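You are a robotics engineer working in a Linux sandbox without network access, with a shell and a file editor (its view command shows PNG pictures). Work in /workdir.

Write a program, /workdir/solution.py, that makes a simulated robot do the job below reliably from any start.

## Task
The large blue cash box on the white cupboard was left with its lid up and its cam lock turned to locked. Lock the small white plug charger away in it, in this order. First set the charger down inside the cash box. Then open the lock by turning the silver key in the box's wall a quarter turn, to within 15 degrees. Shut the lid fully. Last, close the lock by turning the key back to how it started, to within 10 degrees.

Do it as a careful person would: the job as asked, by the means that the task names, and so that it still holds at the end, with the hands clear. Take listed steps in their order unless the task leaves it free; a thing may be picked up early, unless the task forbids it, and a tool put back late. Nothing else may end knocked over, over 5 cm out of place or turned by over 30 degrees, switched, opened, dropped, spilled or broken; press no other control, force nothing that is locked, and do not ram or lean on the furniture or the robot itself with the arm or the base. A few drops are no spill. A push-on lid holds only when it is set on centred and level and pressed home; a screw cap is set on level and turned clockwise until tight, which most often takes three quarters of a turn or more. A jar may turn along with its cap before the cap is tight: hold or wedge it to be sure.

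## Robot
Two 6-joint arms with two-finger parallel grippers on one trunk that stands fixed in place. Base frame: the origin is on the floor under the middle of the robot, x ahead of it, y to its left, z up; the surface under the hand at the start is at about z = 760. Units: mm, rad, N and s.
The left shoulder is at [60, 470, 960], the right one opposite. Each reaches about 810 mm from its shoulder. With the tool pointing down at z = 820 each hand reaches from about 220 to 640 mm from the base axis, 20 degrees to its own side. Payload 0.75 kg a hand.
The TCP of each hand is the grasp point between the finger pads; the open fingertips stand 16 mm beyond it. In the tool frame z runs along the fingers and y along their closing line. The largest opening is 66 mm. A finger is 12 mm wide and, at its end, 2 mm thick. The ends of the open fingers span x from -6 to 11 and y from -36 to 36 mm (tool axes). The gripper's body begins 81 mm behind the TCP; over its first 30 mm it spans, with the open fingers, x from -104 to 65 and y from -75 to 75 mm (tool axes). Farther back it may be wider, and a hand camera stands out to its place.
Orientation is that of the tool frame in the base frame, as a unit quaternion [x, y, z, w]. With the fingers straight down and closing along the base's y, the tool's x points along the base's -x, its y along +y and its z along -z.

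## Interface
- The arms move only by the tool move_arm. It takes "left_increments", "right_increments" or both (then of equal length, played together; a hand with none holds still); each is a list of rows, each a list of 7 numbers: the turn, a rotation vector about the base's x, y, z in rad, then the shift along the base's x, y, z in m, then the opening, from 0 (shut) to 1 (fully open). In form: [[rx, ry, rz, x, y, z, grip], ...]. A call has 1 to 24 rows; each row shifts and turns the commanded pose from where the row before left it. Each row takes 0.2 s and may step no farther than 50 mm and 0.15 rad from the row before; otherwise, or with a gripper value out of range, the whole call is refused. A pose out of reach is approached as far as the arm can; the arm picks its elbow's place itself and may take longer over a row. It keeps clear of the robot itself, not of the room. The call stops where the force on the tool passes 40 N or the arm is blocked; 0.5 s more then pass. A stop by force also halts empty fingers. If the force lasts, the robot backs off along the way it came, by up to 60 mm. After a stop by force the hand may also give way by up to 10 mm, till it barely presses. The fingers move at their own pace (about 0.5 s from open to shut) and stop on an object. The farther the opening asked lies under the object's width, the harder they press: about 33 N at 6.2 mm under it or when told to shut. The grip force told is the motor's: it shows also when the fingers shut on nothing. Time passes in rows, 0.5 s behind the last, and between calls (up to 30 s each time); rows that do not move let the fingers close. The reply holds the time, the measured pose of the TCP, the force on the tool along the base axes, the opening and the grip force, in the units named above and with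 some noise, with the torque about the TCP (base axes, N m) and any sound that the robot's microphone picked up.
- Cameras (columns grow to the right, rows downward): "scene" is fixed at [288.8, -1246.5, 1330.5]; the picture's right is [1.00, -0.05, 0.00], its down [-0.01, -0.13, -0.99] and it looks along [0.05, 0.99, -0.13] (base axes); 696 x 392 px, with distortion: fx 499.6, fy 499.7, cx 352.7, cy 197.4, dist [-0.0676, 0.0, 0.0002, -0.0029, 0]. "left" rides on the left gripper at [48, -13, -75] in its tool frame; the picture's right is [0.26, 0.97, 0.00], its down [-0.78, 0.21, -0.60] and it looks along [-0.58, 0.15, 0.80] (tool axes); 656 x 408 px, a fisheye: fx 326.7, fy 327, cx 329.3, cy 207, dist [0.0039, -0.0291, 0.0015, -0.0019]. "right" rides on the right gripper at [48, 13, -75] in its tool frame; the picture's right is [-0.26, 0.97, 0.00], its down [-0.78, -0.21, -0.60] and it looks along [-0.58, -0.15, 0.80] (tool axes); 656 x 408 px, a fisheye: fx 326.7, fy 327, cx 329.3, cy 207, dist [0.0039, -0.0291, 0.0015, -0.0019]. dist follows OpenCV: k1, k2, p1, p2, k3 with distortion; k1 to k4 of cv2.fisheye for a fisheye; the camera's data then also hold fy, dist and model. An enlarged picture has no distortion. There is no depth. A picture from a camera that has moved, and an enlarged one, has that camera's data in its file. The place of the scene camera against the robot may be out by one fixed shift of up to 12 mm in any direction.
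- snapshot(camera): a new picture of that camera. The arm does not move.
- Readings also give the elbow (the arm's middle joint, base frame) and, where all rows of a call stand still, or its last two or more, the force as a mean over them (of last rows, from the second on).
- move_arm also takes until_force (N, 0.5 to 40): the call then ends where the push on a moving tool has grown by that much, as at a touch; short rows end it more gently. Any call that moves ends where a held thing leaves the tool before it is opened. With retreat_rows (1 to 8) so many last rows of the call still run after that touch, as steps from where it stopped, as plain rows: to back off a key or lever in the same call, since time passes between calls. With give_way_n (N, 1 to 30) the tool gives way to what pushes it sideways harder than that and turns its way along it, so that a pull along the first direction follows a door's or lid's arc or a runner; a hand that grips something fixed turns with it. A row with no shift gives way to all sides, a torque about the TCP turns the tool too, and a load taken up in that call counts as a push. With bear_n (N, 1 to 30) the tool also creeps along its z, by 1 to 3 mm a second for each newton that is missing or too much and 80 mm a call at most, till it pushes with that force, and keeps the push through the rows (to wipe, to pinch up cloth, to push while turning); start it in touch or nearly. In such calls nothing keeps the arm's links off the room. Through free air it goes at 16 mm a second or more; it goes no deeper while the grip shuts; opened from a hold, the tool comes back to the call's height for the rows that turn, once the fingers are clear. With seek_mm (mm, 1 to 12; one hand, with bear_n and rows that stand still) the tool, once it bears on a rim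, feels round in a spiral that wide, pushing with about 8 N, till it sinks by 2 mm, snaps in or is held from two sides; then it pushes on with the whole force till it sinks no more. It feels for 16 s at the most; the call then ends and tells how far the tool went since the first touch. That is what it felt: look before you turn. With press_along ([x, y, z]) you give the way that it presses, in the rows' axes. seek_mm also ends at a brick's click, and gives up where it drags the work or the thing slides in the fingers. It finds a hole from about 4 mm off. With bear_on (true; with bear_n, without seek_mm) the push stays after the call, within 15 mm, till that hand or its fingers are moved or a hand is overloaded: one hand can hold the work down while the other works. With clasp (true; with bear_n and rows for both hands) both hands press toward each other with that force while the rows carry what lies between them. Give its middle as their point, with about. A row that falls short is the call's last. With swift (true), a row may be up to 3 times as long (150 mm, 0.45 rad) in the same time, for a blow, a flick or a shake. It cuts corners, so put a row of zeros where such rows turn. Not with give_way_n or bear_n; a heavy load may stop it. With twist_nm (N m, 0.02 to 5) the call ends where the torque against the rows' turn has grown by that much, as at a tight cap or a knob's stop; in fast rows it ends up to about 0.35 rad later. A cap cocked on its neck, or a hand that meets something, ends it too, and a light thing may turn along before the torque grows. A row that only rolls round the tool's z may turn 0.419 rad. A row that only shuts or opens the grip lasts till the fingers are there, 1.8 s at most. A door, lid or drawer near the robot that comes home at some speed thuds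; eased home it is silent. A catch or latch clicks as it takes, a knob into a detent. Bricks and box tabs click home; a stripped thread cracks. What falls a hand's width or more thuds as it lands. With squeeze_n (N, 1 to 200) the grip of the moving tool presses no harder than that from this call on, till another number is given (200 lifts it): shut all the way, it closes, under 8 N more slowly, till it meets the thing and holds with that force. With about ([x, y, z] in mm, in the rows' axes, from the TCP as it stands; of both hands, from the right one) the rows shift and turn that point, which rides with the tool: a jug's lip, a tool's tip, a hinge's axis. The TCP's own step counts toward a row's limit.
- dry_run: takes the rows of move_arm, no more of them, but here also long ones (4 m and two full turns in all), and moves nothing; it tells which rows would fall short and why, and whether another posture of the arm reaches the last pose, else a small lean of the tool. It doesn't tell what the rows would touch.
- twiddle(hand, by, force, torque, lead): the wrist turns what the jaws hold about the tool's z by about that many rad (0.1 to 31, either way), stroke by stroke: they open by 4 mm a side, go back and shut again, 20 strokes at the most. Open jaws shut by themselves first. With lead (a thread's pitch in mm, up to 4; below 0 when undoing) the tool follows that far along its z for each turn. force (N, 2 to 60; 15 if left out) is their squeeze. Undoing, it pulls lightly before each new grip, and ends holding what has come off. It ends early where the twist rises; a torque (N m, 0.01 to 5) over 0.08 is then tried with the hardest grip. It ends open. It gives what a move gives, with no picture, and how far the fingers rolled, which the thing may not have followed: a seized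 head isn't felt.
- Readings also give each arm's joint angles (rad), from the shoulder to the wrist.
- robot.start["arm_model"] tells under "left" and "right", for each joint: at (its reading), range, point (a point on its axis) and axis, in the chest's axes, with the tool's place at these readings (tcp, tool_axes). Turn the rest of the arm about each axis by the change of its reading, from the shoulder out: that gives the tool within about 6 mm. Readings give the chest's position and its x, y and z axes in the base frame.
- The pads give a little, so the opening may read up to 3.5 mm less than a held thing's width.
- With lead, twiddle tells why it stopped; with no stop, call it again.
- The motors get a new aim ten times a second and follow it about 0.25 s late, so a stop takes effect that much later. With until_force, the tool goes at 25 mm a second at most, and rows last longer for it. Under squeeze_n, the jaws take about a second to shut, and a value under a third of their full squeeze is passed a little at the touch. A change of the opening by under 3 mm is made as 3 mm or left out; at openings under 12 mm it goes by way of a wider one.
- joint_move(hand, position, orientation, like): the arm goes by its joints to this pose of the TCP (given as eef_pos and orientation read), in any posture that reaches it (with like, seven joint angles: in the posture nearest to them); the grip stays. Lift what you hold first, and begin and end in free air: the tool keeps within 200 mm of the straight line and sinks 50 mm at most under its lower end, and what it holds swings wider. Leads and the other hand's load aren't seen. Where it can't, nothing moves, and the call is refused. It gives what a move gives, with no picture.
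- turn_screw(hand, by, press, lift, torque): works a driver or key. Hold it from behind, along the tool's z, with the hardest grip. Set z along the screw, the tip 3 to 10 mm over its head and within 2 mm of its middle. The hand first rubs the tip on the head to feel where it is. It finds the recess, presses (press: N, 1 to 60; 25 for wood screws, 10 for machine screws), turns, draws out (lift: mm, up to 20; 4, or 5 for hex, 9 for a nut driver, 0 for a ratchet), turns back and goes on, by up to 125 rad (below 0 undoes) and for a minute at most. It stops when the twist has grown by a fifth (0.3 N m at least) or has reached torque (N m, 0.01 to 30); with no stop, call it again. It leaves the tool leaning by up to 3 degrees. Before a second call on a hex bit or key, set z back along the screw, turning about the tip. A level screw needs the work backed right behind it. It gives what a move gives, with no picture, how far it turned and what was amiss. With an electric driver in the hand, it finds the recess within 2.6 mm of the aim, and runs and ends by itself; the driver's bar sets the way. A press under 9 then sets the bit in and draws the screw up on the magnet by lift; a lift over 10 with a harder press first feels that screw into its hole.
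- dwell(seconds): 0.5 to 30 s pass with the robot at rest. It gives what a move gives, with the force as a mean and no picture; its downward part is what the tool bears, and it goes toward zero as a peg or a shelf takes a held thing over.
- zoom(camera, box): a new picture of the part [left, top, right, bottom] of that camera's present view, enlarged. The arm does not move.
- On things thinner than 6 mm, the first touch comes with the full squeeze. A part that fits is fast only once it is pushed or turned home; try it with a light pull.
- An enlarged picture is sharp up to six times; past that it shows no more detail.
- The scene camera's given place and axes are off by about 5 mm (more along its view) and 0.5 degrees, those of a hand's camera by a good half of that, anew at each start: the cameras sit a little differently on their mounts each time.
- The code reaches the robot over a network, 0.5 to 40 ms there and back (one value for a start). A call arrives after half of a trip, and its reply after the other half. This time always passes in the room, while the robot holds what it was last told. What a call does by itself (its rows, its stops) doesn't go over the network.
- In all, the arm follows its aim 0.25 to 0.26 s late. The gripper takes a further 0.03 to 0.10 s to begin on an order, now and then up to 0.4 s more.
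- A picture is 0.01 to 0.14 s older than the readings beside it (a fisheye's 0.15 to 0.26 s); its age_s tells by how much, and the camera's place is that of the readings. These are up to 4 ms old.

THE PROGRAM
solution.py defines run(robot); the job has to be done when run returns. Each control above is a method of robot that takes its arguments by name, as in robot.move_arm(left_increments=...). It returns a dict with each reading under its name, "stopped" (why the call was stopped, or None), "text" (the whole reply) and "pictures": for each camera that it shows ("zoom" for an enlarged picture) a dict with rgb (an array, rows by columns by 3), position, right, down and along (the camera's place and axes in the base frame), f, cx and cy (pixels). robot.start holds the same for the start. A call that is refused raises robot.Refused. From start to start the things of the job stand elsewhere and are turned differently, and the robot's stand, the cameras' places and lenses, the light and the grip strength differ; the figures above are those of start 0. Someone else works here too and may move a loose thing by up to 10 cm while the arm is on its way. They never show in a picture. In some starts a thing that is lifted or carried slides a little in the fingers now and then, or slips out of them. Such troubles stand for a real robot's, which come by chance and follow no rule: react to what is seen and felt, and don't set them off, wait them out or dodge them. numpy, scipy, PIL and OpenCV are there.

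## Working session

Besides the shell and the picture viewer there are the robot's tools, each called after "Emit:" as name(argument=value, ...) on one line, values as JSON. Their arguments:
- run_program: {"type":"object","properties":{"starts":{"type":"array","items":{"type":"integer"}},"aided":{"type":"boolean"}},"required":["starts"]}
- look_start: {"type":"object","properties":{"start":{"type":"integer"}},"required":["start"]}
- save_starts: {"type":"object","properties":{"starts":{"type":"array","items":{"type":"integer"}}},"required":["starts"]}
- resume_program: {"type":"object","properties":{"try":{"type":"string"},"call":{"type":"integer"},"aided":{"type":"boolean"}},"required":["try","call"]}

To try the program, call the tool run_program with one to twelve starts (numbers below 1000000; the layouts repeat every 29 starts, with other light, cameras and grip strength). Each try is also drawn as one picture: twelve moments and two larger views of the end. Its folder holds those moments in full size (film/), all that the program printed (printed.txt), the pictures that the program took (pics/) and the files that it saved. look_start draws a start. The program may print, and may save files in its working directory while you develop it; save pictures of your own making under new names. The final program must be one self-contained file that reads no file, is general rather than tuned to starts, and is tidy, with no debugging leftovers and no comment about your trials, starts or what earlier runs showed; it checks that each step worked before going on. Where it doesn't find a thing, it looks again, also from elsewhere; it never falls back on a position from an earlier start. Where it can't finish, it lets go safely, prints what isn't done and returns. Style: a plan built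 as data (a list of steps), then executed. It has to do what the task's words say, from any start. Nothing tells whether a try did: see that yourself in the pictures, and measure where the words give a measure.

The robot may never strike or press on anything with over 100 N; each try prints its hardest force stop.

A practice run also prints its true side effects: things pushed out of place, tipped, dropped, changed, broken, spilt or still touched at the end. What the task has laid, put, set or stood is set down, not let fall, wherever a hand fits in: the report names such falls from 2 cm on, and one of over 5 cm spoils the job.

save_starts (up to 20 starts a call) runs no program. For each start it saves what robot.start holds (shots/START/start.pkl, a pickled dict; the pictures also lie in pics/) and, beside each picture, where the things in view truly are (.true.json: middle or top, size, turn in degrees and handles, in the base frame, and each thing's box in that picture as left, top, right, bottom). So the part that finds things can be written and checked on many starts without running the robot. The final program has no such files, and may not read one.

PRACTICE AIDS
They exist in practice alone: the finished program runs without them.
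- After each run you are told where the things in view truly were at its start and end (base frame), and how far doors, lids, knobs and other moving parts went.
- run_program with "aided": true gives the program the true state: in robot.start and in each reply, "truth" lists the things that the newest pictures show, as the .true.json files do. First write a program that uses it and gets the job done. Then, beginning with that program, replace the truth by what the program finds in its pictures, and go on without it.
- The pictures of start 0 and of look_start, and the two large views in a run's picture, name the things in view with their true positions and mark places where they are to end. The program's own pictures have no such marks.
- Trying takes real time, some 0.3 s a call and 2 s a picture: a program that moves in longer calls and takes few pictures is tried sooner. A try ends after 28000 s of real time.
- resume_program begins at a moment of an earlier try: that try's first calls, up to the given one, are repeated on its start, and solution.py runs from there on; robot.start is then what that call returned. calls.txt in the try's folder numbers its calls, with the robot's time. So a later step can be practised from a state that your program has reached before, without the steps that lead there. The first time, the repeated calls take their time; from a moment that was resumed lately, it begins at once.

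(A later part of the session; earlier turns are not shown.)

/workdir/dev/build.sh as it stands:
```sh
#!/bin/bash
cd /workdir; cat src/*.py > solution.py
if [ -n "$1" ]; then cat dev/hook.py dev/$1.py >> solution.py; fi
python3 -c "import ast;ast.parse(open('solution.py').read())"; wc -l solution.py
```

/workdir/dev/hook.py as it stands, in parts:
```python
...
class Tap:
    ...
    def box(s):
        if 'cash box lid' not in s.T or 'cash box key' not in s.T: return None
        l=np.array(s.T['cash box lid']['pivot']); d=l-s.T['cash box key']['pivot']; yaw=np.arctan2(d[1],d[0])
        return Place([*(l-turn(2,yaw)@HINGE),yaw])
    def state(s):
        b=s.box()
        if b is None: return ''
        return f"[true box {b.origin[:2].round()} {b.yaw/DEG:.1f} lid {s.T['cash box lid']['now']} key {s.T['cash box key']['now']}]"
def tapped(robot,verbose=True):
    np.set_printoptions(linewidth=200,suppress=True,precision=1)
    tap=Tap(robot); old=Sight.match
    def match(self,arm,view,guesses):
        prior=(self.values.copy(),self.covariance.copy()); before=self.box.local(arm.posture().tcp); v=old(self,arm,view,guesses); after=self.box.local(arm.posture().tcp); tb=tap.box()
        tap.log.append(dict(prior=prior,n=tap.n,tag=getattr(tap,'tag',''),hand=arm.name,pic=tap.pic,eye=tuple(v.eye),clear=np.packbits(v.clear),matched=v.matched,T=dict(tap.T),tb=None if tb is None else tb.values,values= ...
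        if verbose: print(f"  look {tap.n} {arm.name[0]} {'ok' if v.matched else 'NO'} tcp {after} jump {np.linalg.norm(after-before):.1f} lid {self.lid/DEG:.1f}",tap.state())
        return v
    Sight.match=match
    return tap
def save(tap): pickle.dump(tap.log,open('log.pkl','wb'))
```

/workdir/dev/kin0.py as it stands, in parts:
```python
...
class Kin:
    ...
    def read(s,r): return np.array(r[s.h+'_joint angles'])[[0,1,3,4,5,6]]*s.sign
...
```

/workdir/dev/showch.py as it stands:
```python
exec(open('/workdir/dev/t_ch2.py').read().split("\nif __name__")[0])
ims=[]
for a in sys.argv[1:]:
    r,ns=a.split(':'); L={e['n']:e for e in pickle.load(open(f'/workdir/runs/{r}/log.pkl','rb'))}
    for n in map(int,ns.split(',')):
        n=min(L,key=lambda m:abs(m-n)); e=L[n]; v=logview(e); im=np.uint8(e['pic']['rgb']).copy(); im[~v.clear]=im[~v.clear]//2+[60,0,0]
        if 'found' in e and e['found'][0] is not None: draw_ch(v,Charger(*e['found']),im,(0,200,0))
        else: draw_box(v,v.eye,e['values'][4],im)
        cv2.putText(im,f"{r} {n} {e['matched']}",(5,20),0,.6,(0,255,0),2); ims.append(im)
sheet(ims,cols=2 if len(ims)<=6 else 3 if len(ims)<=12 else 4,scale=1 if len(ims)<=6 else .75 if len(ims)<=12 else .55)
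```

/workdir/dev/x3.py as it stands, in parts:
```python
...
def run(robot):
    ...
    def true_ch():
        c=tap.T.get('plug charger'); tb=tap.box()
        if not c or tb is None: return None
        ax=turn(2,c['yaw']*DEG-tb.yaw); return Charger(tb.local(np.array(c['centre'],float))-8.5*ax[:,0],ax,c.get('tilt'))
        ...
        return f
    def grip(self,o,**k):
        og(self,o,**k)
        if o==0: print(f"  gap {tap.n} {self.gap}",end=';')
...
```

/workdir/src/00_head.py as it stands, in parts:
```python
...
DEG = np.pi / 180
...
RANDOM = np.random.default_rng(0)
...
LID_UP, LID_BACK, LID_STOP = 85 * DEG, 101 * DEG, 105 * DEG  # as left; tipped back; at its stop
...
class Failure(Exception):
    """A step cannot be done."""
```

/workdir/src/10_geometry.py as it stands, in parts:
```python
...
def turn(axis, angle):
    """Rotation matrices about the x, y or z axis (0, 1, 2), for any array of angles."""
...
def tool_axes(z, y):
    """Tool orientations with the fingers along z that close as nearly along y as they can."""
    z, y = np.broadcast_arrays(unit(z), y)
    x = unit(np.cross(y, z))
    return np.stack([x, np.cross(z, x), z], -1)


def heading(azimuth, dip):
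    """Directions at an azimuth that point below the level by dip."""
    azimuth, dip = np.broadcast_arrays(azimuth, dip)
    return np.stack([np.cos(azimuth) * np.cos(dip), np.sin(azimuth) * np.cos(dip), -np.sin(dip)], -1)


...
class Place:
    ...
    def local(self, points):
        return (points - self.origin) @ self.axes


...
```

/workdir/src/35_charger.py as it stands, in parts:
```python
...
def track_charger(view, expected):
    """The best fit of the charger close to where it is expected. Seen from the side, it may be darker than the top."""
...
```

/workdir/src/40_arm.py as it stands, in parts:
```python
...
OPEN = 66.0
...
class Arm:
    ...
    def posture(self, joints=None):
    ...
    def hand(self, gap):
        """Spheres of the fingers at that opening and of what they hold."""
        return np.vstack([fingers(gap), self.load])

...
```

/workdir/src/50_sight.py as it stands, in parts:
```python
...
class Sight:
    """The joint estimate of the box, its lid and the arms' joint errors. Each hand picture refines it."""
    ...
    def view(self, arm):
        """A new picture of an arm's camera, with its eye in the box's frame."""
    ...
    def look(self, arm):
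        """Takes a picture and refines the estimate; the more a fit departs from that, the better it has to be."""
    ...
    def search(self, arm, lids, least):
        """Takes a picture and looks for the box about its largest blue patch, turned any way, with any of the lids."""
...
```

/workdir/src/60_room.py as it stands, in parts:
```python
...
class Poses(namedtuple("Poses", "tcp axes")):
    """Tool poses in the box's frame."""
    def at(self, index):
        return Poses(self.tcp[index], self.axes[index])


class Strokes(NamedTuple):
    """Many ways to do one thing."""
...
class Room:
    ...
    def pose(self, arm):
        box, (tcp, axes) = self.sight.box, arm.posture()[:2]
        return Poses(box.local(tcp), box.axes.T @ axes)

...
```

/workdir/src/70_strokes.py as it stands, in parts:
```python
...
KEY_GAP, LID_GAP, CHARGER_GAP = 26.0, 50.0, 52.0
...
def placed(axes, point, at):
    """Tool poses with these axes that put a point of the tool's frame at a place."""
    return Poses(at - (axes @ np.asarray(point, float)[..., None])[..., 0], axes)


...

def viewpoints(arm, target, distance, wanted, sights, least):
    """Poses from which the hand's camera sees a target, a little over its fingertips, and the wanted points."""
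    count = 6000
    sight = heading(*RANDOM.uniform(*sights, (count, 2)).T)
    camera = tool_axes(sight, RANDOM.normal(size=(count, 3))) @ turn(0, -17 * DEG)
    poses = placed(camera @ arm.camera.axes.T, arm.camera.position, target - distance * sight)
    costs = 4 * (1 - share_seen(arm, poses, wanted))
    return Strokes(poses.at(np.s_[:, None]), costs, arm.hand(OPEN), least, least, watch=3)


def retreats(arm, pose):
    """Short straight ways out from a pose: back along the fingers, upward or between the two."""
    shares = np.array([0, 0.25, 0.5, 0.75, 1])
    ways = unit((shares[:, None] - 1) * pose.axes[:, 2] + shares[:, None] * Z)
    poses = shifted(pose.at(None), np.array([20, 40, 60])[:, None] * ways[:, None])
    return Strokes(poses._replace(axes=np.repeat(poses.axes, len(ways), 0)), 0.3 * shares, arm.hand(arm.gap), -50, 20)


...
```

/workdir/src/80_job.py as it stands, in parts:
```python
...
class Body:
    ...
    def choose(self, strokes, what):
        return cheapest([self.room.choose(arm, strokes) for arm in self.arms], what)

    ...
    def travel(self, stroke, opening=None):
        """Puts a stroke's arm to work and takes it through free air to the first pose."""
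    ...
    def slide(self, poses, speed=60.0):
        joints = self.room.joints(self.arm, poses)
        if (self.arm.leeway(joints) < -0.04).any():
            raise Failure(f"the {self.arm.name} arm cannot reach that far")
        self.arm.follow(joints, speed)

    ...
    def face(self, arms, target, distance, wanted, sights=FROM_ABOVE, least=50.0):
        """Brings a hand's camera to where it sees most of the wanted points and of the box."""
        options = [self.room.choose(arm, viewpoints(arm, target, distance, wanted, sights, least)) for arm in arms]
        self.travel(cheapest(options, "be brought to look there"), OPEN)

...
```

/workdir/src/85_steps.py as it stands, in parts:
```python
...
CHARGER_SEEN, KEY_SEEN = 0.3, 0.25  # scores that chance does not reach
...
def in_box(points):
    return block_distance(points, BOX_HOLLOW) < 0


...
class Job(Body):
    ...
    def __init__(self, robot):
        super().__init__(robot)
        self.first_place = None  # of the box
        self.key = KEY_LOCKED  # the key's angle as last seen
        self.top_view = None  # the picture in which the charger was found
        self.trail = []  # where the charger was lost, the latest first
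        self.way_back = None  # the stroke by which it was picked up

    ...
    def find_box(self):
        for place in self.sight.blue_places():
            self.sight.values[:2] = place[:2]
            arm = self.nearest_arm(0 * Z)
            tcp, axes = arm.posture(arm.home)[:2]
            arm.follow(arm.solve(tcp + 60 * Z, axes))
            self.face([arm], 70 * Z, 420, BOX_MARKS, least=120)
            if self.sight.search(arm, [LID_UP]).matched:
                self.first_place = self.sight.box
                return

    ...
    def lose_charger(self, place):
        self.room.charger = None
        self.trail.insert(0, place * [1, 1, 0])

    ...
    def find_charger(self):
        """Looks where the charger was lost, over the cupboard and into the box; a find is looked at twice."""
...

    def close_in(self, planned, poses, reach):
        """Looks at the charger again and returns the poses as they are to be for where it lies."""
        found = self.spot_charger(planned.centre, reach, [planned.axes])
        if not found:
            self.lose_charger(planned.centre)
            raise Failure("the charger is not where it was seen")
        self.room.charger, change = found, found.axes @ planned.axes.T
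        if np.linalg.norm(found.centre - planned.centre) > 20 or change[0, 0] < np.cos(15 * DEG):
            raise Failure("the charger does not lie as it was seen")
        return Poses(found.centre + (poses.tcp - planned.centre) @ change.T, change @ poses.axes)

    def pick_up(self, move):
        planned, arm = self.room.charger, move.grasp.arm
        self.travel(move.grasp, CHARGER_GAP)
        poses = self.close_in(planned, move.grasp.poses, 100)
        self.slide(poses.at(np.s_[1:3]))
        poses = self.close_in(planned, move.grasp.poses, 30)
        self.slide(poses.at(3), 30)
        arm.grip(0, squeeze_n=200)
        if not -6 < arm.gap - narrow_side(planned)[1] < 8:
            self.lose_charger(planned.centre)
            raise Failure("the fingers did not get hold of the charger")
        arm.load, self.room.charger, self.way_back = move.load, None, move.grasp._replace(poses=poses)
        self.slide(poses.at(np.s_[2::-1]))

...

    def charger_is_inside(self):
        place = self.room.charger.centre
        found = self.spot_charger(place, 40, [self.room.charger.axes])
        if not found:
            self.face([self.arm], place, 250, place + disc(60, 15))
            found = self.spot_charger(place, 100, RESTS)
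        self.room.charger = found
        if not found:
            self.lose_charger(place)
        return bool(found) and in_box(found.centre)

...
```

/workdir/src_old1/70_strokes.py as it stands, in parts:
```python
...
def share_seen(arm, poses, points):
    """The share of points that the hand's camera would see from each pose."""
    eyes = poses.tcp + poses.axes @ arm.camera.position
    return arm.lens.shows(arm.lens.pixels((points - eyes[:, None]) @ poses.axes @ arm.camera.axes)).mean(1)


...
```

View /workdir/dev/p.png

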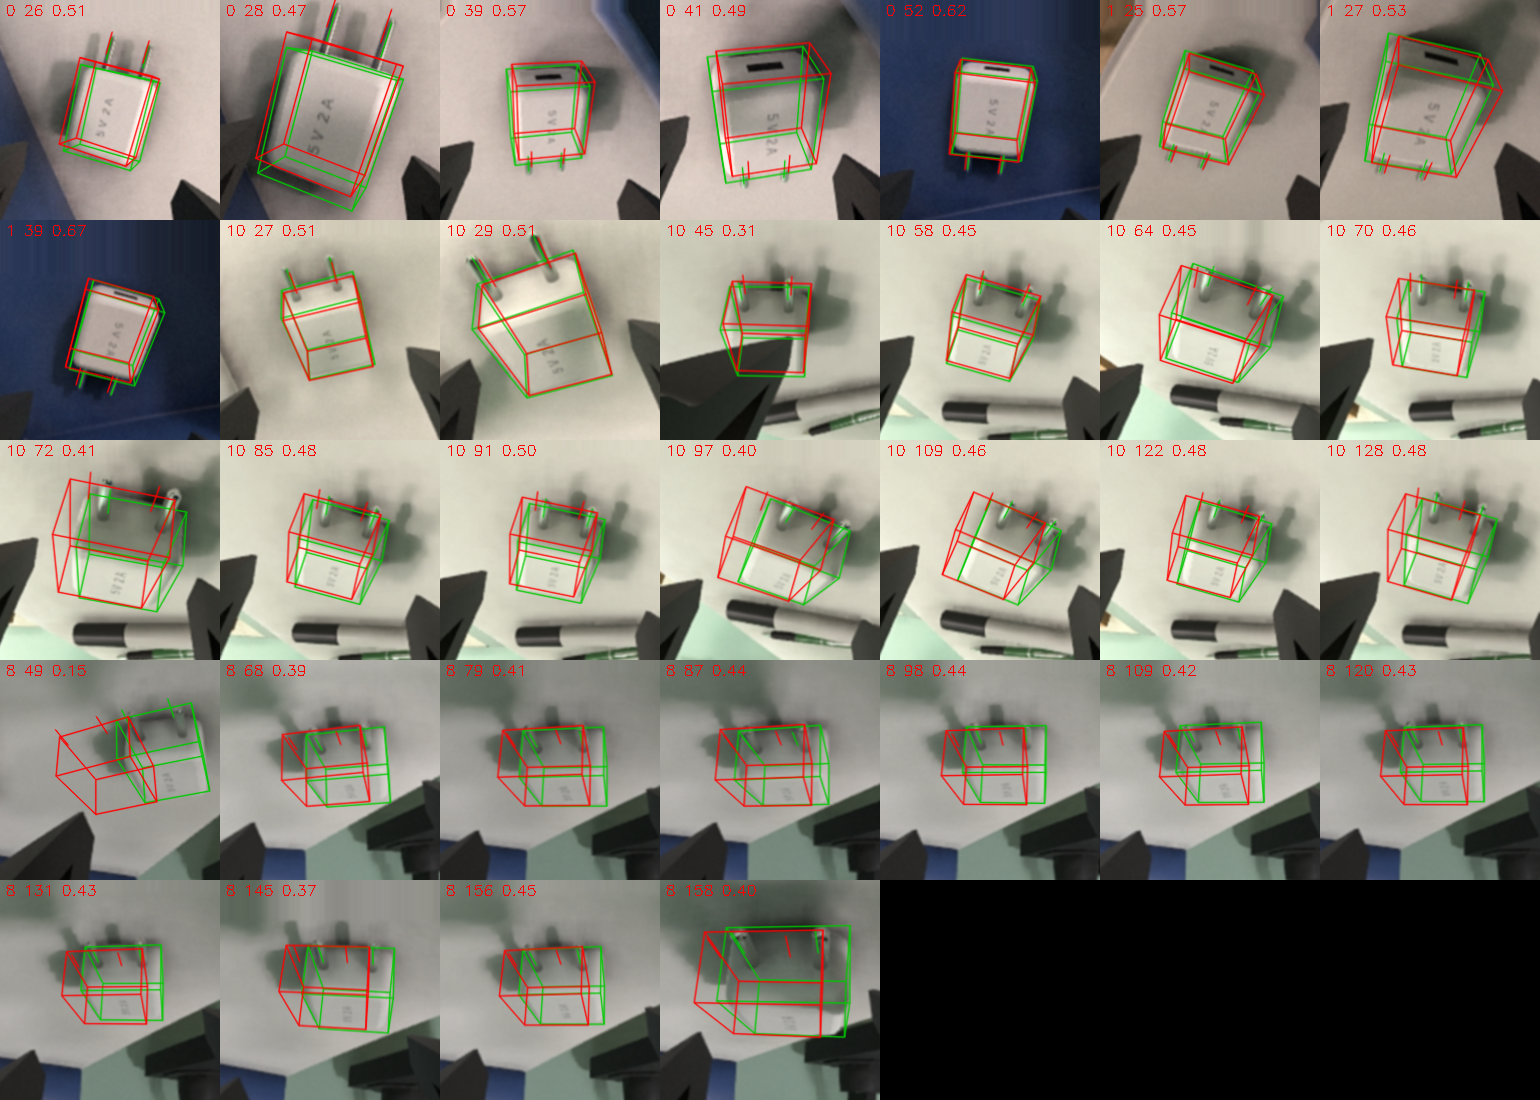

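```bash
cd /workdir && python3 - <<'E'
p='src/85_steps.py'; s=open(p).read()
s=s.replace("""            if self.sight.search(arm, [LID_UP]).matched:""","""            if self.sight.search(arm, [LID_UP], 0.95).matched:""")
old=s[s.index("    def close_in"):s.index("        self.slide(poses.at(3), 30)")]
new='''    def close_in(self, planned, poses):
        """Looks at the charger again and returns the poses as they are to be for where it lies."""
        found = track_charger(self.look(), self.room.charger)
        if found.score < CHARGER_SEEN:
            self.lose_charger(planned.centre)
            raise Failure("the charger is not where it was seen")
        self.room.charger, change = found, found.axes @ planned.axes.T
        return Poses(found.centre + (poses.tcp - planned.centre) @ change.T, change @ poses.axes)

    def pick_up(self, move):
        planned, arm = self.room.charger, move.grasp.arm
        self.travel(move.grasp, CHARGER_GAP)
        self.slide(self.close_in(planned, move.grasp.poses).at(np.s_[1:3]))
        poses = self.close_in(planned, move.grasp.poses)
'''
s=s.replace(old,new)
old=s[s.index("    def charger_is_inside"):s.index("    # the key\n")]
new='''    def charger_is_inside(self):
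        place = self.room.charger.centre
        found = track_charger(self.look(), self.room.charger)
        if found.score < CHARGER_SEEN:
            self.lose_charger(place)
            self.find_charger()
        return in_box(self.room.charger.centre)

'''
s=s.replace(old,new)
open(p,'w').write(s)

p='dev/hook.py'; s=open(p).read()
old=s[s.index("def tapped"):s.index("def save")]
new='''def tapped(robot,verbose=True):
    np.set_printoptions(linewidth=200,suppress=True,precision=1)
    tap=Tap(robot)
    def wrap(old):
      def match(self,arm,*a):
        prior=(self.values.copy(),self.covariance.copy()); before=self.box.local(arm.posture().tcp); v=old(self,arm,*a); after=self.box.local(arm.posture().tcp); tb=tap.box()
        tap.log.append(dict(kind=old.__name__,prior=prior,n=tap.n,tag=getattr(tap,'tag',''),hand=arm.name,pic=tap.pic,eye=tuple(v.eye),clear=np.packbits(v.clear),matched=v.matched,T=dict(tap.T),tb=None if tb is None else tb.values,values=self.values.copy(),cov=self.covariance.copy(),read=arm.read,gap=arm.gap,camera=tuple(arm.camera)))
        if verbose: print(f"  look {tap.n} {arm.name[0]} {'ok' if v.matched else 'NO'} tcp {after} jump {np.linalg.norm(after-before):.1f} lid {self.lid/DEG:.1f}",tap.state())
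        return v
      return match
    Sight.look=wrap(Sight.look); Sight.search=wrap(Sight.search)
    return tap
'''
s=s.replace(old,new); open(p,'w').write(s)
p='dev/x3.py'; s=open(p).read()
s=s.replace("    def grip(self","""    otr=track_charger
    def tr(view,c):
        b=otr(view,c); t=true_ch(); tap.log[-1].update(found=tuple(b),centre=c.centre,reach=0)
        print(f"  tr {tap.n}{'' if view.matched else '?'} s{b.score:.2f} d{np.linalg.norm(b.centre-c.centre):.0f}",end=';'); return b
    G['track_charger']=tr
    def grip(self""")
open(p,'w').write(s)
E
sed -n '/def find_box/,/def box_is_found/p' src/85_steps.py; dev/build.sh x3
```

```text
    def find_box(self):
        for place in self.sight.blue_places():
            self.sight.values[:2] = place[:2]
            arm = self.nearest_arm(0 * Z)
            tcp, axes = arm.posture(arm.home)[:2]
            arm.follow(arm.solve(tcp + 60 * Z, axes))
            self.face([arm], 70 * Z, 420, BOX_MARKS, least=120)
            if self.sight.search(arm, [LID_UP], 0.95).matched:
                self.first_place = self.sight.box
                return

    def box_is_found(self):
1515 solution.py
```

```bash
cd /workdir && python3 - <<'E'
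p='src/70_strokes.py'; s=open(p).read()
old=s[s.index("def viewpoints"):s.index("def retreats")]
new='''def viewpoints(arm, pose, target, distance, wanted, sights, least):
    """Poses, unlike the present one, from which the hand's camera sees a target and the wanted points."""
    count = 6000
    sight = heading(*RANDOM.uniform(*sights, (count, 2)).T)
    camera = tool_axes(sight, RANDOM.normal(size=(count, 3))) @ turn(0, -17 * DEG)
    poses = placed(camera @ arm.camera.axes.T, arm.camera.position, target - distance * sight)
    likeness = np.exp(-(np.linalg.norm(poses.tcp - pose.tcp, axis=1) / (0.3 * distance)) ** 2)
    costs = 4 * (1 - share_seen(arm, poses, wanted)) + 1.5 * likeness
    return Strokes(poses.at(np.s_[:, None]), costs, arm.hand(OPEN), least, least, watch=3)


'''
s=s.replace(old,new); open(p,'w').write(s)
p='src/80_job.py'; s=open(p).read()
s=s.replace("""        options = [self.room.choose(arm, viewpoints(arm, target, distance, wanted, sights, least)) for arm in arms]
""","""        options = [self.room.choose(arm, viewpoints(arm, self.room.pose(arm), target, distance, wanted, sights, least))
                   for arm in arms]
""")
open(p,'w').write(s)
E
dev/build.sh x3
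```

```text
1517 solution.py
```

Emit:
run_program(starts=[8,10,3,4,5,14], aided=true)

```text
start 8: the program crashed; ended at 122 s after 52 calls; force stops 0; side effects: charger is still touched; charger does not stay where it was left; picture: runs/018_start8/film.png
truly, at the start (base frame, mm): plug charger middle [555.0, -168.0, 907.0], turned -62.0 degrees; cash box key middle [596.0, 140.0, 948.0], turned to -0.0 degrees (shut 0.0, open 90.0); cash box lid middle [652.0, 315.0, 1060.0], turned to 85.0 degrees (shut 0.0, open 105.0)
truly, at the end (base frame, mm): plug charger middle [659.0, 225.0, 927.0], turned -17.0 degrees; cash box top [628.0, 242.0, 898.0], turned -18.0 degrees; cash box key middle [596.0, 140.0, 948.0], turned to 0.0 degrees (shut 0.0, open 90.0); cash box lid middle [662.0, 346.0, 1056.0], turned to 105.0 degrees (shut 0.0, open 105.0); cash box middle [626.0, 233.0, 930.0], turned -18.0 degrees; order book middle [882.0, -15.0, 901.0], turned -87.0 degrees; marker pen middle [663.0, -122.0, 904.0], turned -180.0 degrees; pen middle [722.0, -140.0, 900.0], turned -70.0 degrees; marker cap middle [663.0, -175.0, 904.0], turned -180.0 degrees
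truly, parts that move: cash box key turns from 0 (shut) to 90 (open) degrees: -0 at the start, -0 to -0 on the way, 0 at the end; cash box lid turns from 0 (shut) to 105 (open) degrees: 85 at the start, 85 to 105 on the way, 105 at the end; ink pad lid turns from 0 (shut) to 115 (open) degrees: 110 at the start, 110 to 110 on the way, 110 at the end; postal scale tare button slides from 0 (shut) to 2 (open) mm: -0 at the start, -0 to -0 on the way, -0 at the end; packing cupboard door turns from 0 (shut) to 108 (open) degrees: 0 at the start, 0 to 0 on the way, 0 at the end
  ch 21l r200 s0.22 [-1.  1. -0.] -5;  ch 26r r200 s0.43 [-1.  1. -0.] 3;  ch 28r r100 s0.57 [-2.  2. -0.] 1;
 move r 3.1+7.4 lean 48 tilt -10 skew 0;  tr 30 s0.11 d17;set the charger down in the box: the charger is not where it was seen
  ch 37r r200 s0.49 [-1.  1. -0.] 1;  ch 39r r100 s0.58 [-2.  1. -0.] 1;
 move l 5.2+2.1 lean 48 tilt 10 skew 0;  tr 43? s0.49 d1;  tr 45? s0.39 d4;  gap 47 37.0;unmatched [(43, 'stow_ch'), (45, 'stow_ch')]
Traceback (most recent call last):
  File "solution.py", line 1516, in run
    try: final_run(tap)
         ~~~~~~~~~^^^^^
  File "solution.py", line 1443, in run
    if not carry_out(job, step):
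           ~~~~~~~~~^^^^^^^^^^^
  File "solution.py", line 1495, in carry
    tap.tag=step.action.__name__; r=oc(job,step)
                                    ~~^^^^^^^^^^
  File "solution.py", line 1429, in carry_out
    step.action(job)
    ~~~~~~~~~~~^^^^^
  File "solution.py", line 1351, in stow_charger
    self.set_down(move)
    ~~~~~~~~~~~~~^^^^^^
  File "solution.py", line 1336, in set_down
    self.look()
    ~~~~~~~~~^^
  File "solution.py", line 1046, in look
    return self.sight.look(self.arm)
           ~~~~~~~~~~~~~~~^^^^^^^^^^
  File "solution.py", line 1479, in match
    prior=(self.values.copy(),self.covariance.copy()); before=self.box.local(arm.posture().tcp); v=old(self,arm,*a); after=self.box.local(arm.posture().tcp); tb=tap.box()
                                                                                                   ~~~^^^^^^^^^^^^^
  File "solution.py", line 729, in look
    self.match(arm, view, covariance, guesses, least)
    ~~~~~~~~~~^^^^^^^^^^^^^^^^^^^^^^^^^^^^^^^^^^^^^^^
  File "solution.py", line 710, in match
    fit = fit_box(view, lambda v: (self.eye(arm, v), v[self.LID][0]), self.values, covariance, guess)
  File "solution.py", line 348, in fit_box
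    edge = miss.argmin(1)
ValueError: attempt to get argmin of an empty sequence

start 10: the program crashed; ended at 169 s after 70 calls; force stops 0; side effects: charger is still touched; charger does not stay where it was left; picture: runs/018_start10/film.png
truly, at the start (base frame, mm): plug charger middle [496.0, -147.0, 907.0], turned -82.0 degrees; cash box top [515.0, 195.0, 898.0], turned -167.0 degrees; cash box key middle [490.0, 299.0, 948.0], turned to 0.0 degrees (shut 0.0, open 90.0); cash box lid middle [533.0, 120.0, 1060.0], turned to 85.0 degrees (shut 0.0, open 105.0); cash box middle [513.0, 204.0, 930.0], turned -167.0 degrees
truly, at the end (base frame, mm): plug charger middle [522.0, 205.0, 931.0], turned -165.0 degrees; cash box top [515.0, 195.0, 898.0], turned -167.0 degrees; cash box key middle [490.0, 299.0, 948.0], turned to 0.0 degrees (shut 0.0, open 90.0); cash box lid middle [540.0, 89.0, 1056.0], turned to 105.0 degrees (shut 0.0, open 105.0); cash box middle [513.0, 204.0, 930.0], turned -167.0 degrees; marker pen middle [563.0, -122.0, 904.0], turned -180.0 degrees; order book middle [782.0, -15.0, 901.0], turned -87.0 degrees; pen middle [622.0, -140.0, 900.0], turned -70.0 degrees; marker cap middle [563.0, -175.0, 904.0], turned -180.0 degrees
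truly, parts that move: cash box key turns from 0 (shut) to 90 (open) degrees: 0 at the start, 0 to 0 on the way, 0 at the end; cash box lid turns from 0 (shut) to 105 (open) degrees: 85 at the start, 85 to 105 on the way, 105 at the end; ink pad lid turns from 0 (shut) to 115 (open) degrees: 110 at the start, 110 to 110 on the way, 110 at the end; packing cupboard door turns from 0 (shut) to 108 (open) degrees: 0 at the start, 0 to 0 on the way, 0 at the end
  ch 19l r200 s0.17 [-104. -158.   -0.] 180;  ch 23r r200 s0.44 [ 2. -2. -0.] 2;  ch 25r r100 s0.61 [ 2. -1. -0.] 3;
 move l 5.7+1.6 lean 48 tilt 10 skew 15;  tr 30? s0.20 d3;set the charger down in the box: the charger is not where it was seen
  ch 39r r200 s0.58 [ 3. -1. -0.] 0;  ch 41r r100 s0.59 [ 2. -1. -0.] 1;
 move r 0.6+8.3 lean 24 tilt -5 skew 0;  tr 43 s0.51 d1;  tr 45 s0.50 d2;  gap 47 35.6;
 move l 3.0+1.6 lean 48 tilt 0 skew 0;  tr 60 s0.47 d4;  tr 62? s0.38 d3;  gap 64 35.0;unmatched [(30, 'stow_ch'), (50, 'stow_ch'), (52, 'stow_ch'), (62, 'stow_ch')]
Traceback (most recent call last):
  File "solution.py", line 1516, in run
    try: final_run(tap)
         ~~~~~~~~~^^^^^
  File "solution.py", line 1443, in run
    if not carry_out(job, step):
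           ~~~~~~~~~^^^^^^^^^^^
  File "solution.py", line 1495, in carry
    tap.tag=step.action.__name__; r=oc(job,step)
                                    ~~^^^^^^^^^^
  File "solution.py", line 1429, in carry_out
    step.action(job)
    ~~~~~~~~~~~^^^^^
  File "solution.py", line 1351, in stow_charger
    self.set_down(move)
    ~~~~~~~~~~~~~^^^^^^
  File "solution.py", line 1336, in set_down
    self.look()
    ~~~~~~~~~^^
  File "solution.py", line 1046, in look
    return self.sight.look(self.arm)
           ~~~~~~~~~~~~~~~^^^^^^^^^^
  File "solution.py", line 1479, in match
    prior=(self.values.copy(),self.covariance.copy()); before=self.box.local(arm.posture().tcp); v=old(self,arm,*a); after=self.box.local(arm.posture().tcp); tb=tap.box()
                                                                                                   ~~~^^^^^^^^^^^^^
  File "solution.py", line 729, in look
    self.match(arm, view, covariance, guesses, least)
    ~~~~~~~~~~^^^^^^^^^^^^^^^^^^^^^^^^^^^^^^^^^^^^^^^
  File "solution.py", line 710, in match
    fit = fit_box(view, lambda v: (self.eye(arm, v), v[self.LID][0]), self.values, covariance, guess)
  File "solution.py", line 348, in fit_box
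    edge = miss.argmin(1)
ValueError: attempt to get argmin of an empty sequence

start 3: the program crashed; ended at 86 s after 39 calls; force stops 0; side effects: charger is still touched; charger does not stay where it was left; picture: runs/018_start3/film.png
truly, at the start (base frame, mm): plug charger middle [508.0, -140.0, 907.0], turned -64.0 degrees; cash box top [562.0, 149.0, 898.0], turned -89.0 degrees; cash box key middle [455.0, 147.0, 948.0], turned to 0.0 degrees (shut 0.0, open 90.0); cash box lid middle [639.0, 151.0, 1060.0], turned to 85.0 degrees (shut 0.0, open 105.0)
truly, at the end (base frame, mm): plug charger middle [554.0, 112.0, 929.0], turned -84.0 degrees; cash box top [562.0, 149.0, 898.0], turned -89.0 degrees; cash box key middle [455.0, 147.0, 948.0], turned to 0.0 degrees (shut 0.0, open 90.0); cash box lid middle [671.0, 152.0, 1056.0], turned to 105.0 degrees (shut 0.0, open 105.0); cash box middle [553.0, 149.0, 930.0], turned -89.0 degrees; marker pen middle [663.0, -122.0, 904.0], turned 180.0 degrees; pen middle [722.0, -140.0, 900.0], turned -70.0 degrees; marker cap middle [663.0, -175.0, 904.0], turned -180.0 degrees; order book middle [882.0, -15.0, 901.0], turned -87.0 degrees; packing cupboard door middle [481.0, 59.0, 510.0], turned to 0.0 degrees (shut 0.0, open 108.0)
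truly, parts that move: cash box key turns from 0 (shut) to 90 (open) degrees: 0 at the start, 0 to 0 on the way, 0 at the end; cash box lid turns from 0 (shut) to 105 (open) degrees: 85 at the start, 85 to 105 on the way, 105 at the end; ink pad lid turns from 0 (shut) to 115 (open) degrees: 110 at the start, 110 to 110 on the way, 110 at the end; packing cupboard door turns from 0 (shut) to 108 (open) degrees: 0 at the start, 0 to 0 on the way, 0 at the end
  ch 21l r200 s0.19 [174. 138.  -0.] 65;  ch 24r r200 s0.53 [-1. -1. -0.] 0;  ch 26r r100 s0.62 [-0. -2. -0.] 1;
 move l 4.8+1.6 lean 48 tilt 10 skew 0;  tr 30? s0.33 d8;  tr 32? s0.34 d11;  gap 34 37.8;unmatched [(30, 'stow_ch'), (32, 'stow_ch')]
Traceback (most recent call last):
  File "solution.py", line 1516, in run
    try: final_run(tap)
         ~~~~~~~~~^^^^^
  File "solution.py", line 1443, in run
    if not carry_out(job, step):
           ~~~~~~~~~^^^^^^^^^^^
  File "solution.py", line 1495, in carry
    tap.tag=step.action.__name__; r=oc(job,step)
                                    ~~^^^^^^^^^^
  File "solution.py", line 1429, in carry_out
    step.action(job)
    ~~~~~~~~~~~^^^^^
  File "solution.py", line 1351, in stow_charger
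    self.set_down(move)
    ~~~~~~~~~~~~~^^^^^^
  File "solution.py", line 1336, in set_down
    self.look()
    ~~~~~~~~~^^
  File "solution.py", line 1046, in look
    return self.sight.look(self.arm)
           ~~~~~~~~~~~~~~~^^^^^^^^^^
  File "solution.py", line 1479, in match
    prior=(self.values.copy(),self.covariance.copy()); before=self.box.local(arm.posture().tcp); v=old(self,arm,*a); after=self.box.local(arm.posture().tcp); tb=tap.box()
                                                                                                   ~~~^^^^^^^^^^^^^
  File "solution.py", line 729, in look
    self.match(arm, view, covariance, guesses, least)
    ~~~~~~~~~~^^^^^^^^^^^^^^^^^^^^^^^^^^^^^^^^^^^^^^^
  File "solution.py", line 710, in match
    fit = fit_box(view, lambda v: (self.eye(arm, v), v[self.LID][0]), self.values, covariance, guess)
  File "solution.py", line 348, in fit_box
    edge = miss.argmin(1)
ValueError: attempt to get argmin of an empty sequence

start 4: the program ran to its end; ended at 172 s after 82 calls; force stops 0; side effects: none; picture: runs/018_start4/film.png
truly, at the start (base frame, mm): plug charger middle [460.0, -6.0, 907.0], turned 158.0 degrees; cash box key middle [461.0, 180.0, 948.0], turned to 0.0 degrees (shut 0.0, open 90.0); cash box lid middle [645.0, 180.0, 1060.0], turned to 85.0 degrees (shut 0.0, open 105.0)
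truly, at the end (base frame, mm): cash box key middle [459.0, 179.0, 948.0], turned to 0.0 degrees (shut 0.0, open 90.0); cash box lid middle [556.0, 179.0, 969.0], turned to -0.0 degrees (shut 0.0, open 105.0)
truly, parts that move: cash box key turns from 0 (shut) to 90 (open) degrees: 0 at the start, 0 to 90 on the way, 0 at the end; cash box lid turns from 0 (shut) to 105 (open) degrees: 85 at the start, -0 to 105 on the way, -0 at the end; packing cupboard door turns from 0 (shut) to 108 (open) degrees: 0 at the start, 0 to 0 on the way, 0 at the end
  ch 20l r200 s0.41 [ 0. -2. -0.] -3;  ch 22l r100 s0.37 [-0. -1. -0.] -5;
 move l 1.8+0.9 lean 24 tilt 5 skew 0;  tr 24 s0.55 d3;  tr 26 s0.46 d1;  gap 28 35.6;  tr 37 s0.31 d10;  gap 47 2.2;open_lock True n 52 t 96 key 90 lid 105.1 [true box [561. 178.] 0.3 lid 105.0 key 90.0]
  gap 74 5.8;close_lock True n 79 t 161 key 1 lid -0.4 [true box [558. 179.] 0.0 lid -0.0 key 0.0]
The charger is locked away.
unmatched [(33, 'stow_ch')]

start 5: the program ran to its end; ended at 250 s after 113 calls; force stops 0; side effects: none; picture: runs/018_start5/film.png
truly, at the start (base frame, mm): plug charger middle [432.0, -105.0, 907.0], turned 169.0 degrees; cash box top [493.0, 171.0, 898.0], turned -100.0 degrees; cash box key middle [387.0, 189.0, 948.0], turned to 0.0 degrees (shut 0.0, open 90.0); cash box lid middle [569.0, 158.0, 1060.0], turned to 85.0 degrees (shut 0.0, open 105.0); cash box middle [484.0, 172.0, 930.0], turned -100.0 degrees
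truly, at the end (base frame, mm): cash box key middle [413.0, 192.0, 948.0], turned to 0.0 degrees (shut 0.0, open 90.0); cash box lid middle [509.0, 177.0, 969.0], turned to -0.0 degrees (shut 0.0, open 105.0); cash box middle [510.0, 176.0, 930.0], turned -99.0 degrees
truly, parts that move: cash box key turns from 0 (shut) to 90 (open) degrees: 0 at the start, 0 to 90 on the way, 0 at the end; cash box lid turns from 0 (shut) to 105 (open) degrees: 85 at the start, -0 to 105 on the way, -0 at the end; ink pad lid turns from 0 (shut) to 115 (open) degrees: 110 at the start, 110 to 110 on the way, 110 at the end; packing cupboard door turns from 0 (shut) to 108 (open) degrees: 0 at the start, 0 to 0 on the way, 0 at the end
  ch 20l r200 s0.17 [-178.   54.   -0.] -101;  ch 24r r200 s0.47 [ 5. -2. -0.] -5;  ch 26r r100 s0.48 [ 3. -4. -0.] 5;
 move l 4.2+1.2 lean 36 tilt -20 skew 0;  tr 30? s0.39 d6;  tr 32? s0.45 d3;  gap 34 38.2;  tr 43 s0.09 d13;  ch 46l r200 s0.28 [ 2. -4. -2.] -9;  ch 48l r200 s0.18 [-229. -295.   -4.] 49;  ch 52r r200 s0.15 [ 151. -448.   -4.] 128;  ch 55l r200 s0.20 [  91. -191.   -4.] -153;  ch 57l r200 s0.37 [ 1.  1. -2.] -5;  ch 60l r100 s0.44 [ 1.  1. -2.] -5;  gap 74 2.2;open_lock True n 79 t 168 key 89 lid 105.0 [true box [515. 177.] -10.4 lid 105.0 key 90.0]
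  gap 105 5.8;close_lock True n 110 t 241 key 1 lid -0.1 [true box [511. 177.] -9.2 lid -0.0 key 0.0]
The charger is locked away.
unmatched [(30, 'stow_ch'), (32, 'stow_ch')]

start 14: the program ran to its end; ended at 276 s after 132 calls; force stops 0; side effects: none; picture: runs/018_start14/film.png
truly, at the start (base frame, mm): plug charger middle [482.0, 54.0, 907.0], turned -83.0 degrees; cash box key middle [427.0, 216.0, 948.0], turned to 0.0 degrees (shut 0.0, open 90.0); cash box lid middle [598.0, 285.0, 1060.0], turned to 85.0 degrees (shut 0.0, open 105.0); cash box middle [518.0, 252.0, 930.0], turned -68.0 degrees
truly, at the end (base frame, mm): cash box key middle [430.0, 214.0, 948.0], turned to 0.0 degrees (shut 0.0, open 90.0); cash box lid middle [520.0, 251.0, 969.0], turned to -0.0 degrees (shut 0.0, open 105.0); cash box middle [520.0, 251.0, 930.0], turned -67.0 degrees
truly, parts that move: cash box key turns from 0 (shut) to 90 (open) degrees: 0 at the start, 0 to 90 on the way, 0 at the end; cash box lid turns from 0 (shut) to 105 (open) degrees: 85 at the start, -0 to 105 on the way, -0 at the end; packing cupboard door turns from 0 (shut) to 108 (open) degrees: 0 at the start, 0 to 0 on the way, 0 at the end
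  ch 22l r200 s0.64 [-1.  0. -0.] 2;  ch 24l r100 s0.62 [-1. -2. -0.] 2;
 move l 1.6+0.6 lean 0 tilt -10 skew 0;  tr 26 s0.65 d5;  tr 28? s0.26 d13;set the charger down in the box: the charger is not where it was seen
  ch 33l r200 s0.16 [145. -44.  -0.] 108;  ch 35l r200 s0.64 [-1. -2. -0.] 1;  ch 37l r100 s0.63 [-2. -2. -0.] 1;
 move l 1.6+0.7 lean 12 tilt -10 skew 0;  tr 39? s0.74 d4;  tr 41? s0.69 d1;  gap 43 36.6;  tr 53 s0.60 d3;  gap 63 2.2;open_lock True n 68 t 141 key 90 lid 104.6 [true box [520. 252.] 22.4 lid 105.0 key 90.0]
  gap 98 0.0;close the lock: the check was not passed
  gap 124 7.8;close_lock True n 129 t 268 key 0 lid -0.2 [true box [522. 252.] 22.7 lid -0.0 key 0.0]
The charger is locked away.
unmatched [(28, 'stow_ch'), (39, 'stow_ch'), (41, 'stow_ch'), (49, 'stow_ch'), (72, 'shut_li'), (80, 'shut_li'), (103, 'close_l')]
```

```bash
cd /workdir && cat > dev/trace.py <<'E'
exec(open('/workdir/dev/t_ch2.py').read().split("\nif __name__")[0])
np.set_printoptions(precision=1)
r=sys.argv[1]; lo,hi=map(int,sys.argv[2:4]) if len(sys.argv)>3 else (0,999)
for e in pickle.load(open(f'/workdir/runs/{r}/log.pkl','rb')):
    if lo<=e['n']<=hi:
        tb=e['tb']; c=e['T'].get('plug charger'); j=e['values'][5:11] if e['hand']=='left' else e['values'][11:]
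        print(e['n'],e['tag'][:8],e['hand'][0],'ok' if e['matched'] else 'NO','est',e['values'][:4]*[1,1,1,57.3],round(e['values'][4]/DEG,1),'true',None if tb is None else tb*[1,1,1,57.3],e['T']['cash box lid']['now'],'ch',c and (c['centre'],c['yaw']),'j',j*57.3,'gap',e['gap'])
E
python3 dev/trace.py 018_start5 0 80; python3 dev/showch.py 018_start8:30 018_start10:30 018_start14:28 018_start5:43,46 018_start4:37
```

```text
5 find_box l ok est [488.5 172.7 891.8  -9.6] 84.3 true [485.3 172.  895.   -9.5] 85.0 ch ([432.0, -105.0, 907.0], 169.0) j [ 0.  -0.  -0.   0.3  0.2  0.1] gap 66.0
8 gauge_ot r ok est [487.9 168.5 887.6 -10.3] 85.3 true [485.3 172.  895.   -9.5] 85.0 ch ([432.0, -105.0, 907.0], 169.0) j [ 1.   0.4  0.4 -4.8  0.7  1.5] gap 66.0
12 tip_lid_ l ok est [487.8 167.7 894.4 -10.4] 85.1 true [485.3 172.  895.   -9.5] 85.0 ch ([432.0, -105.0, 907.0], 169.0) j [-0.1  0.7 -1.2 -0.1  0.4  0.7] gap 0.0
14 tip_lid_ l ok est [488.6 167.5 896.6 -10.5] 84.9 true [485.3 172.  895.   -9.5] 85.0 ch ([432.0, -105.0, 907.0], 169.0) j [-0.2  0.6 -1.2  0.1  0.3  0.9] gap 0.0
18 tip_lid_ l ok est [488.7 167.6 896.5 -10.5] 105.7 true [485.3 172.  895.   -9.5] 105.0 ch ([432.0, -105.0, 907.0], 169.0) j [-0.2  0.8 -1.2  0.   0.2  0.8] gap 0.0
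20 stow_cha l ok est [491.  169.1 893.7  -9.8] 104.9 true [485.3 172.  895.   -9.5] 105.0 ch ([432.0, -105.0, 907.0], 169.0) j [-0.3  0.  -1.2 -0.5  0.4  0.8] gap 66.0
24 stow_cha r ok est [489.  164.3 892.6 -10.7] 105.0 true [485.3 172.  895.   -9.5] 105.0 ch ([432.0, -105.0, 907.0], 169.0) j [ 0.8 -0.5  0.5 -4.9  1.1  1.9] gap 66.0
26 stow_cha r ok est [489.3 165.1 892.9 -10.7] 105.1 true [485.3 172.  895.   -9.5] 105.0 ch ([432.0, -105.0, 907.0], 169.0) j [ 0.8 -0.2  0.5 -4.9  0.9  2.1] gap 66.0
30 stow_cha l NO est [489.3 165.1 892.9 -10.7] 105.1 true [485.3 172.  895.   -9.5] 105.0 ch ([432.0, -105.0, 907.0], 169.0) j [-0.6  0.  -1.1 -0.7  0.3  1.1] gap 52.0
32 stow_cha l NO est [489.3 165.1 892.9 -10.7] 105.1 true [485.3 172.  895.   -9.5] 105.0 ch ([432.0, -105.0, 907.0], 169.0) j [-0.6  0.  -1.1 -0.7  0.3  1.1] gap 52.0
37 stow_cha l ok est [487.1 165.8 893.4 -10.4] 104.9 true [485.3 172.  895.   -9.5] 105.0 ch ([524.0, 185.0, 992.0], -145.0) j [-0.8  0.5 -1.1 -0.4  0.3  0.6] gap 38.2
39 stow_cha l ok est [525.5 184.5 888.1  -6.7] 104.7 true [485.3 172.  895.   -9.5] 105.0 ch ([519.0, 185.0, 925.0], -144.0) j [-2.2  0.  -1.3 -2.4 -0.3  0.2] gap 38.2
43 stow_cha l ok est [513.7 165.5 895.1 -11. ] 104.6 true [513.5 177.6 895.  -10.5] 105.0 ch ([567.0, 223.0, 911.0], -135.0) j [-1.3  0.5 -1.  -0.2  0.2  0.3] gap 51.5
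46 stow_cha l ok est [513.5 165.3 891.4 -11.1] 105.0 true [513.5 177.6 895.  -10.5] 105.0 ch ([567.0, 223.0, 911.0], -135.0) j [-1.2  1.2 -1.8  0.1  0.4  0.2] gap 65.5
48 stow_cha l ok est [513.9 164.2 891.7 -10.7] 104.8 true [513.5 177.6 895.  -10.5] 105.0 ch ([567.0, 223.0, 911.0], -135.0) j [-1.4  0.6 -1.2  0.1  0.  -0. ] gap 65.5
52 stow_cha r ok est [514.6 165.3 891.8 -10.6] 104.8 true [513.5 177.6 895.  -10.5] 105.0 ch ([567.0, 223.0, 911.0], -135.0) j [ 0.  -0.3  0.6 -4.9  1.4  0.7] gap 66.0
55 stow_cha l ok est [515.  165.8 891.3 -10.6] 104.8 true [513.5 177.6 895.  -10.5] 105.0 ch ([567.0, 223.0, 911.0], -135.0) j [-1.   0.9 -1.3  0.1 -0.  -0.3] gap 65.5
57 stow_cha l ok est [514.3 166.5 892.4 -10.6] 104.7 true [513.5 177.6 895.  -10.5] 105.0 ch ([567.0, 223.0, 911.0], -135.0) j [-0.8  0.9 -1.1 -0.   0.  -0.4] gap 65.5
60 stow_cha l ok est [513.1 167.4 892.8 -10.6] 104.9 true [513.5 177.6 895.  -10.5] 105.0 ch ([567.0, 223.0, 911.0], -135.0) j [-1.   0.7 -1.3 -0.1  0.6 -0.1] gap 65.5
61 draw_box l ok est [512.7 167.5 892.5 -10.5] 104.9 true [513.5 177.6 895.  -10.5] 105.0 ch ([567.0, 223.0, 911.0], -135.0) j [-0.9  0.8 -1.4 -0.1  0.8  0. ] gap 65.5
64 open_loc l ok est [512.3 167.2 892.9 -10.5] 105.1 true [513.5 177.6 895.  -10.5] 105.0 ch ([567.0, 223.0, 911.0], -135.0) j [-1.2  0.6 -0.6 -0.1  0.7 -0.1] gap 25.5
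66 open_loc l ok est [512.9 167.4 892.8 -10.6] 105.1 true [513.5 177.6 895.  -10.5] 105.0 ch ([567.0, 223.0, 911.0], -135.0) j [-1.2  1.1 -0.9 -0.3  0.9 -0.1] gap 25.5
68 open_loc l ok est [513.  167.5 892.8 -10.6] 105.2 true [513.5 177.6 895.  -10.5] 105.0 ch ([567.0, 223.0, 911.0], -135.0) j [-1.2  1.1 -1.  -0.3  1.  -0.1] gap 25.5
70 open_loc l ok est [513.1 167.6 892.8 -10.6] 105.2 true [513.5 177.6 895.  -10.5] 105.0 ch ([567.0, 223.0, 911.0], -135.0) j [-1.2  1.  -0.9 -0.4  1.   0.1] gap 25.5
72 open_loc l ok est [513.1 167.6 892.7 -10.6] 105.2 true [513.5 177.6 895.  -10.5] 105.0 ch ([567.0, 223.0, 911.0], -135.0) j [-1.2  1.  -0.9 -0.4  1.   0.1] gap 25.5
79 open_loc l ok est [511.8 168.8 892.6 -11.2] 105.0 true [514.5 177.5 895.  -10.4] 105.0 ch ([567.0, 223.0, 911.0], -135.0) j [-1.2  1.1 -0.9 -0.5  0.9  0.1] gap 26.0
```

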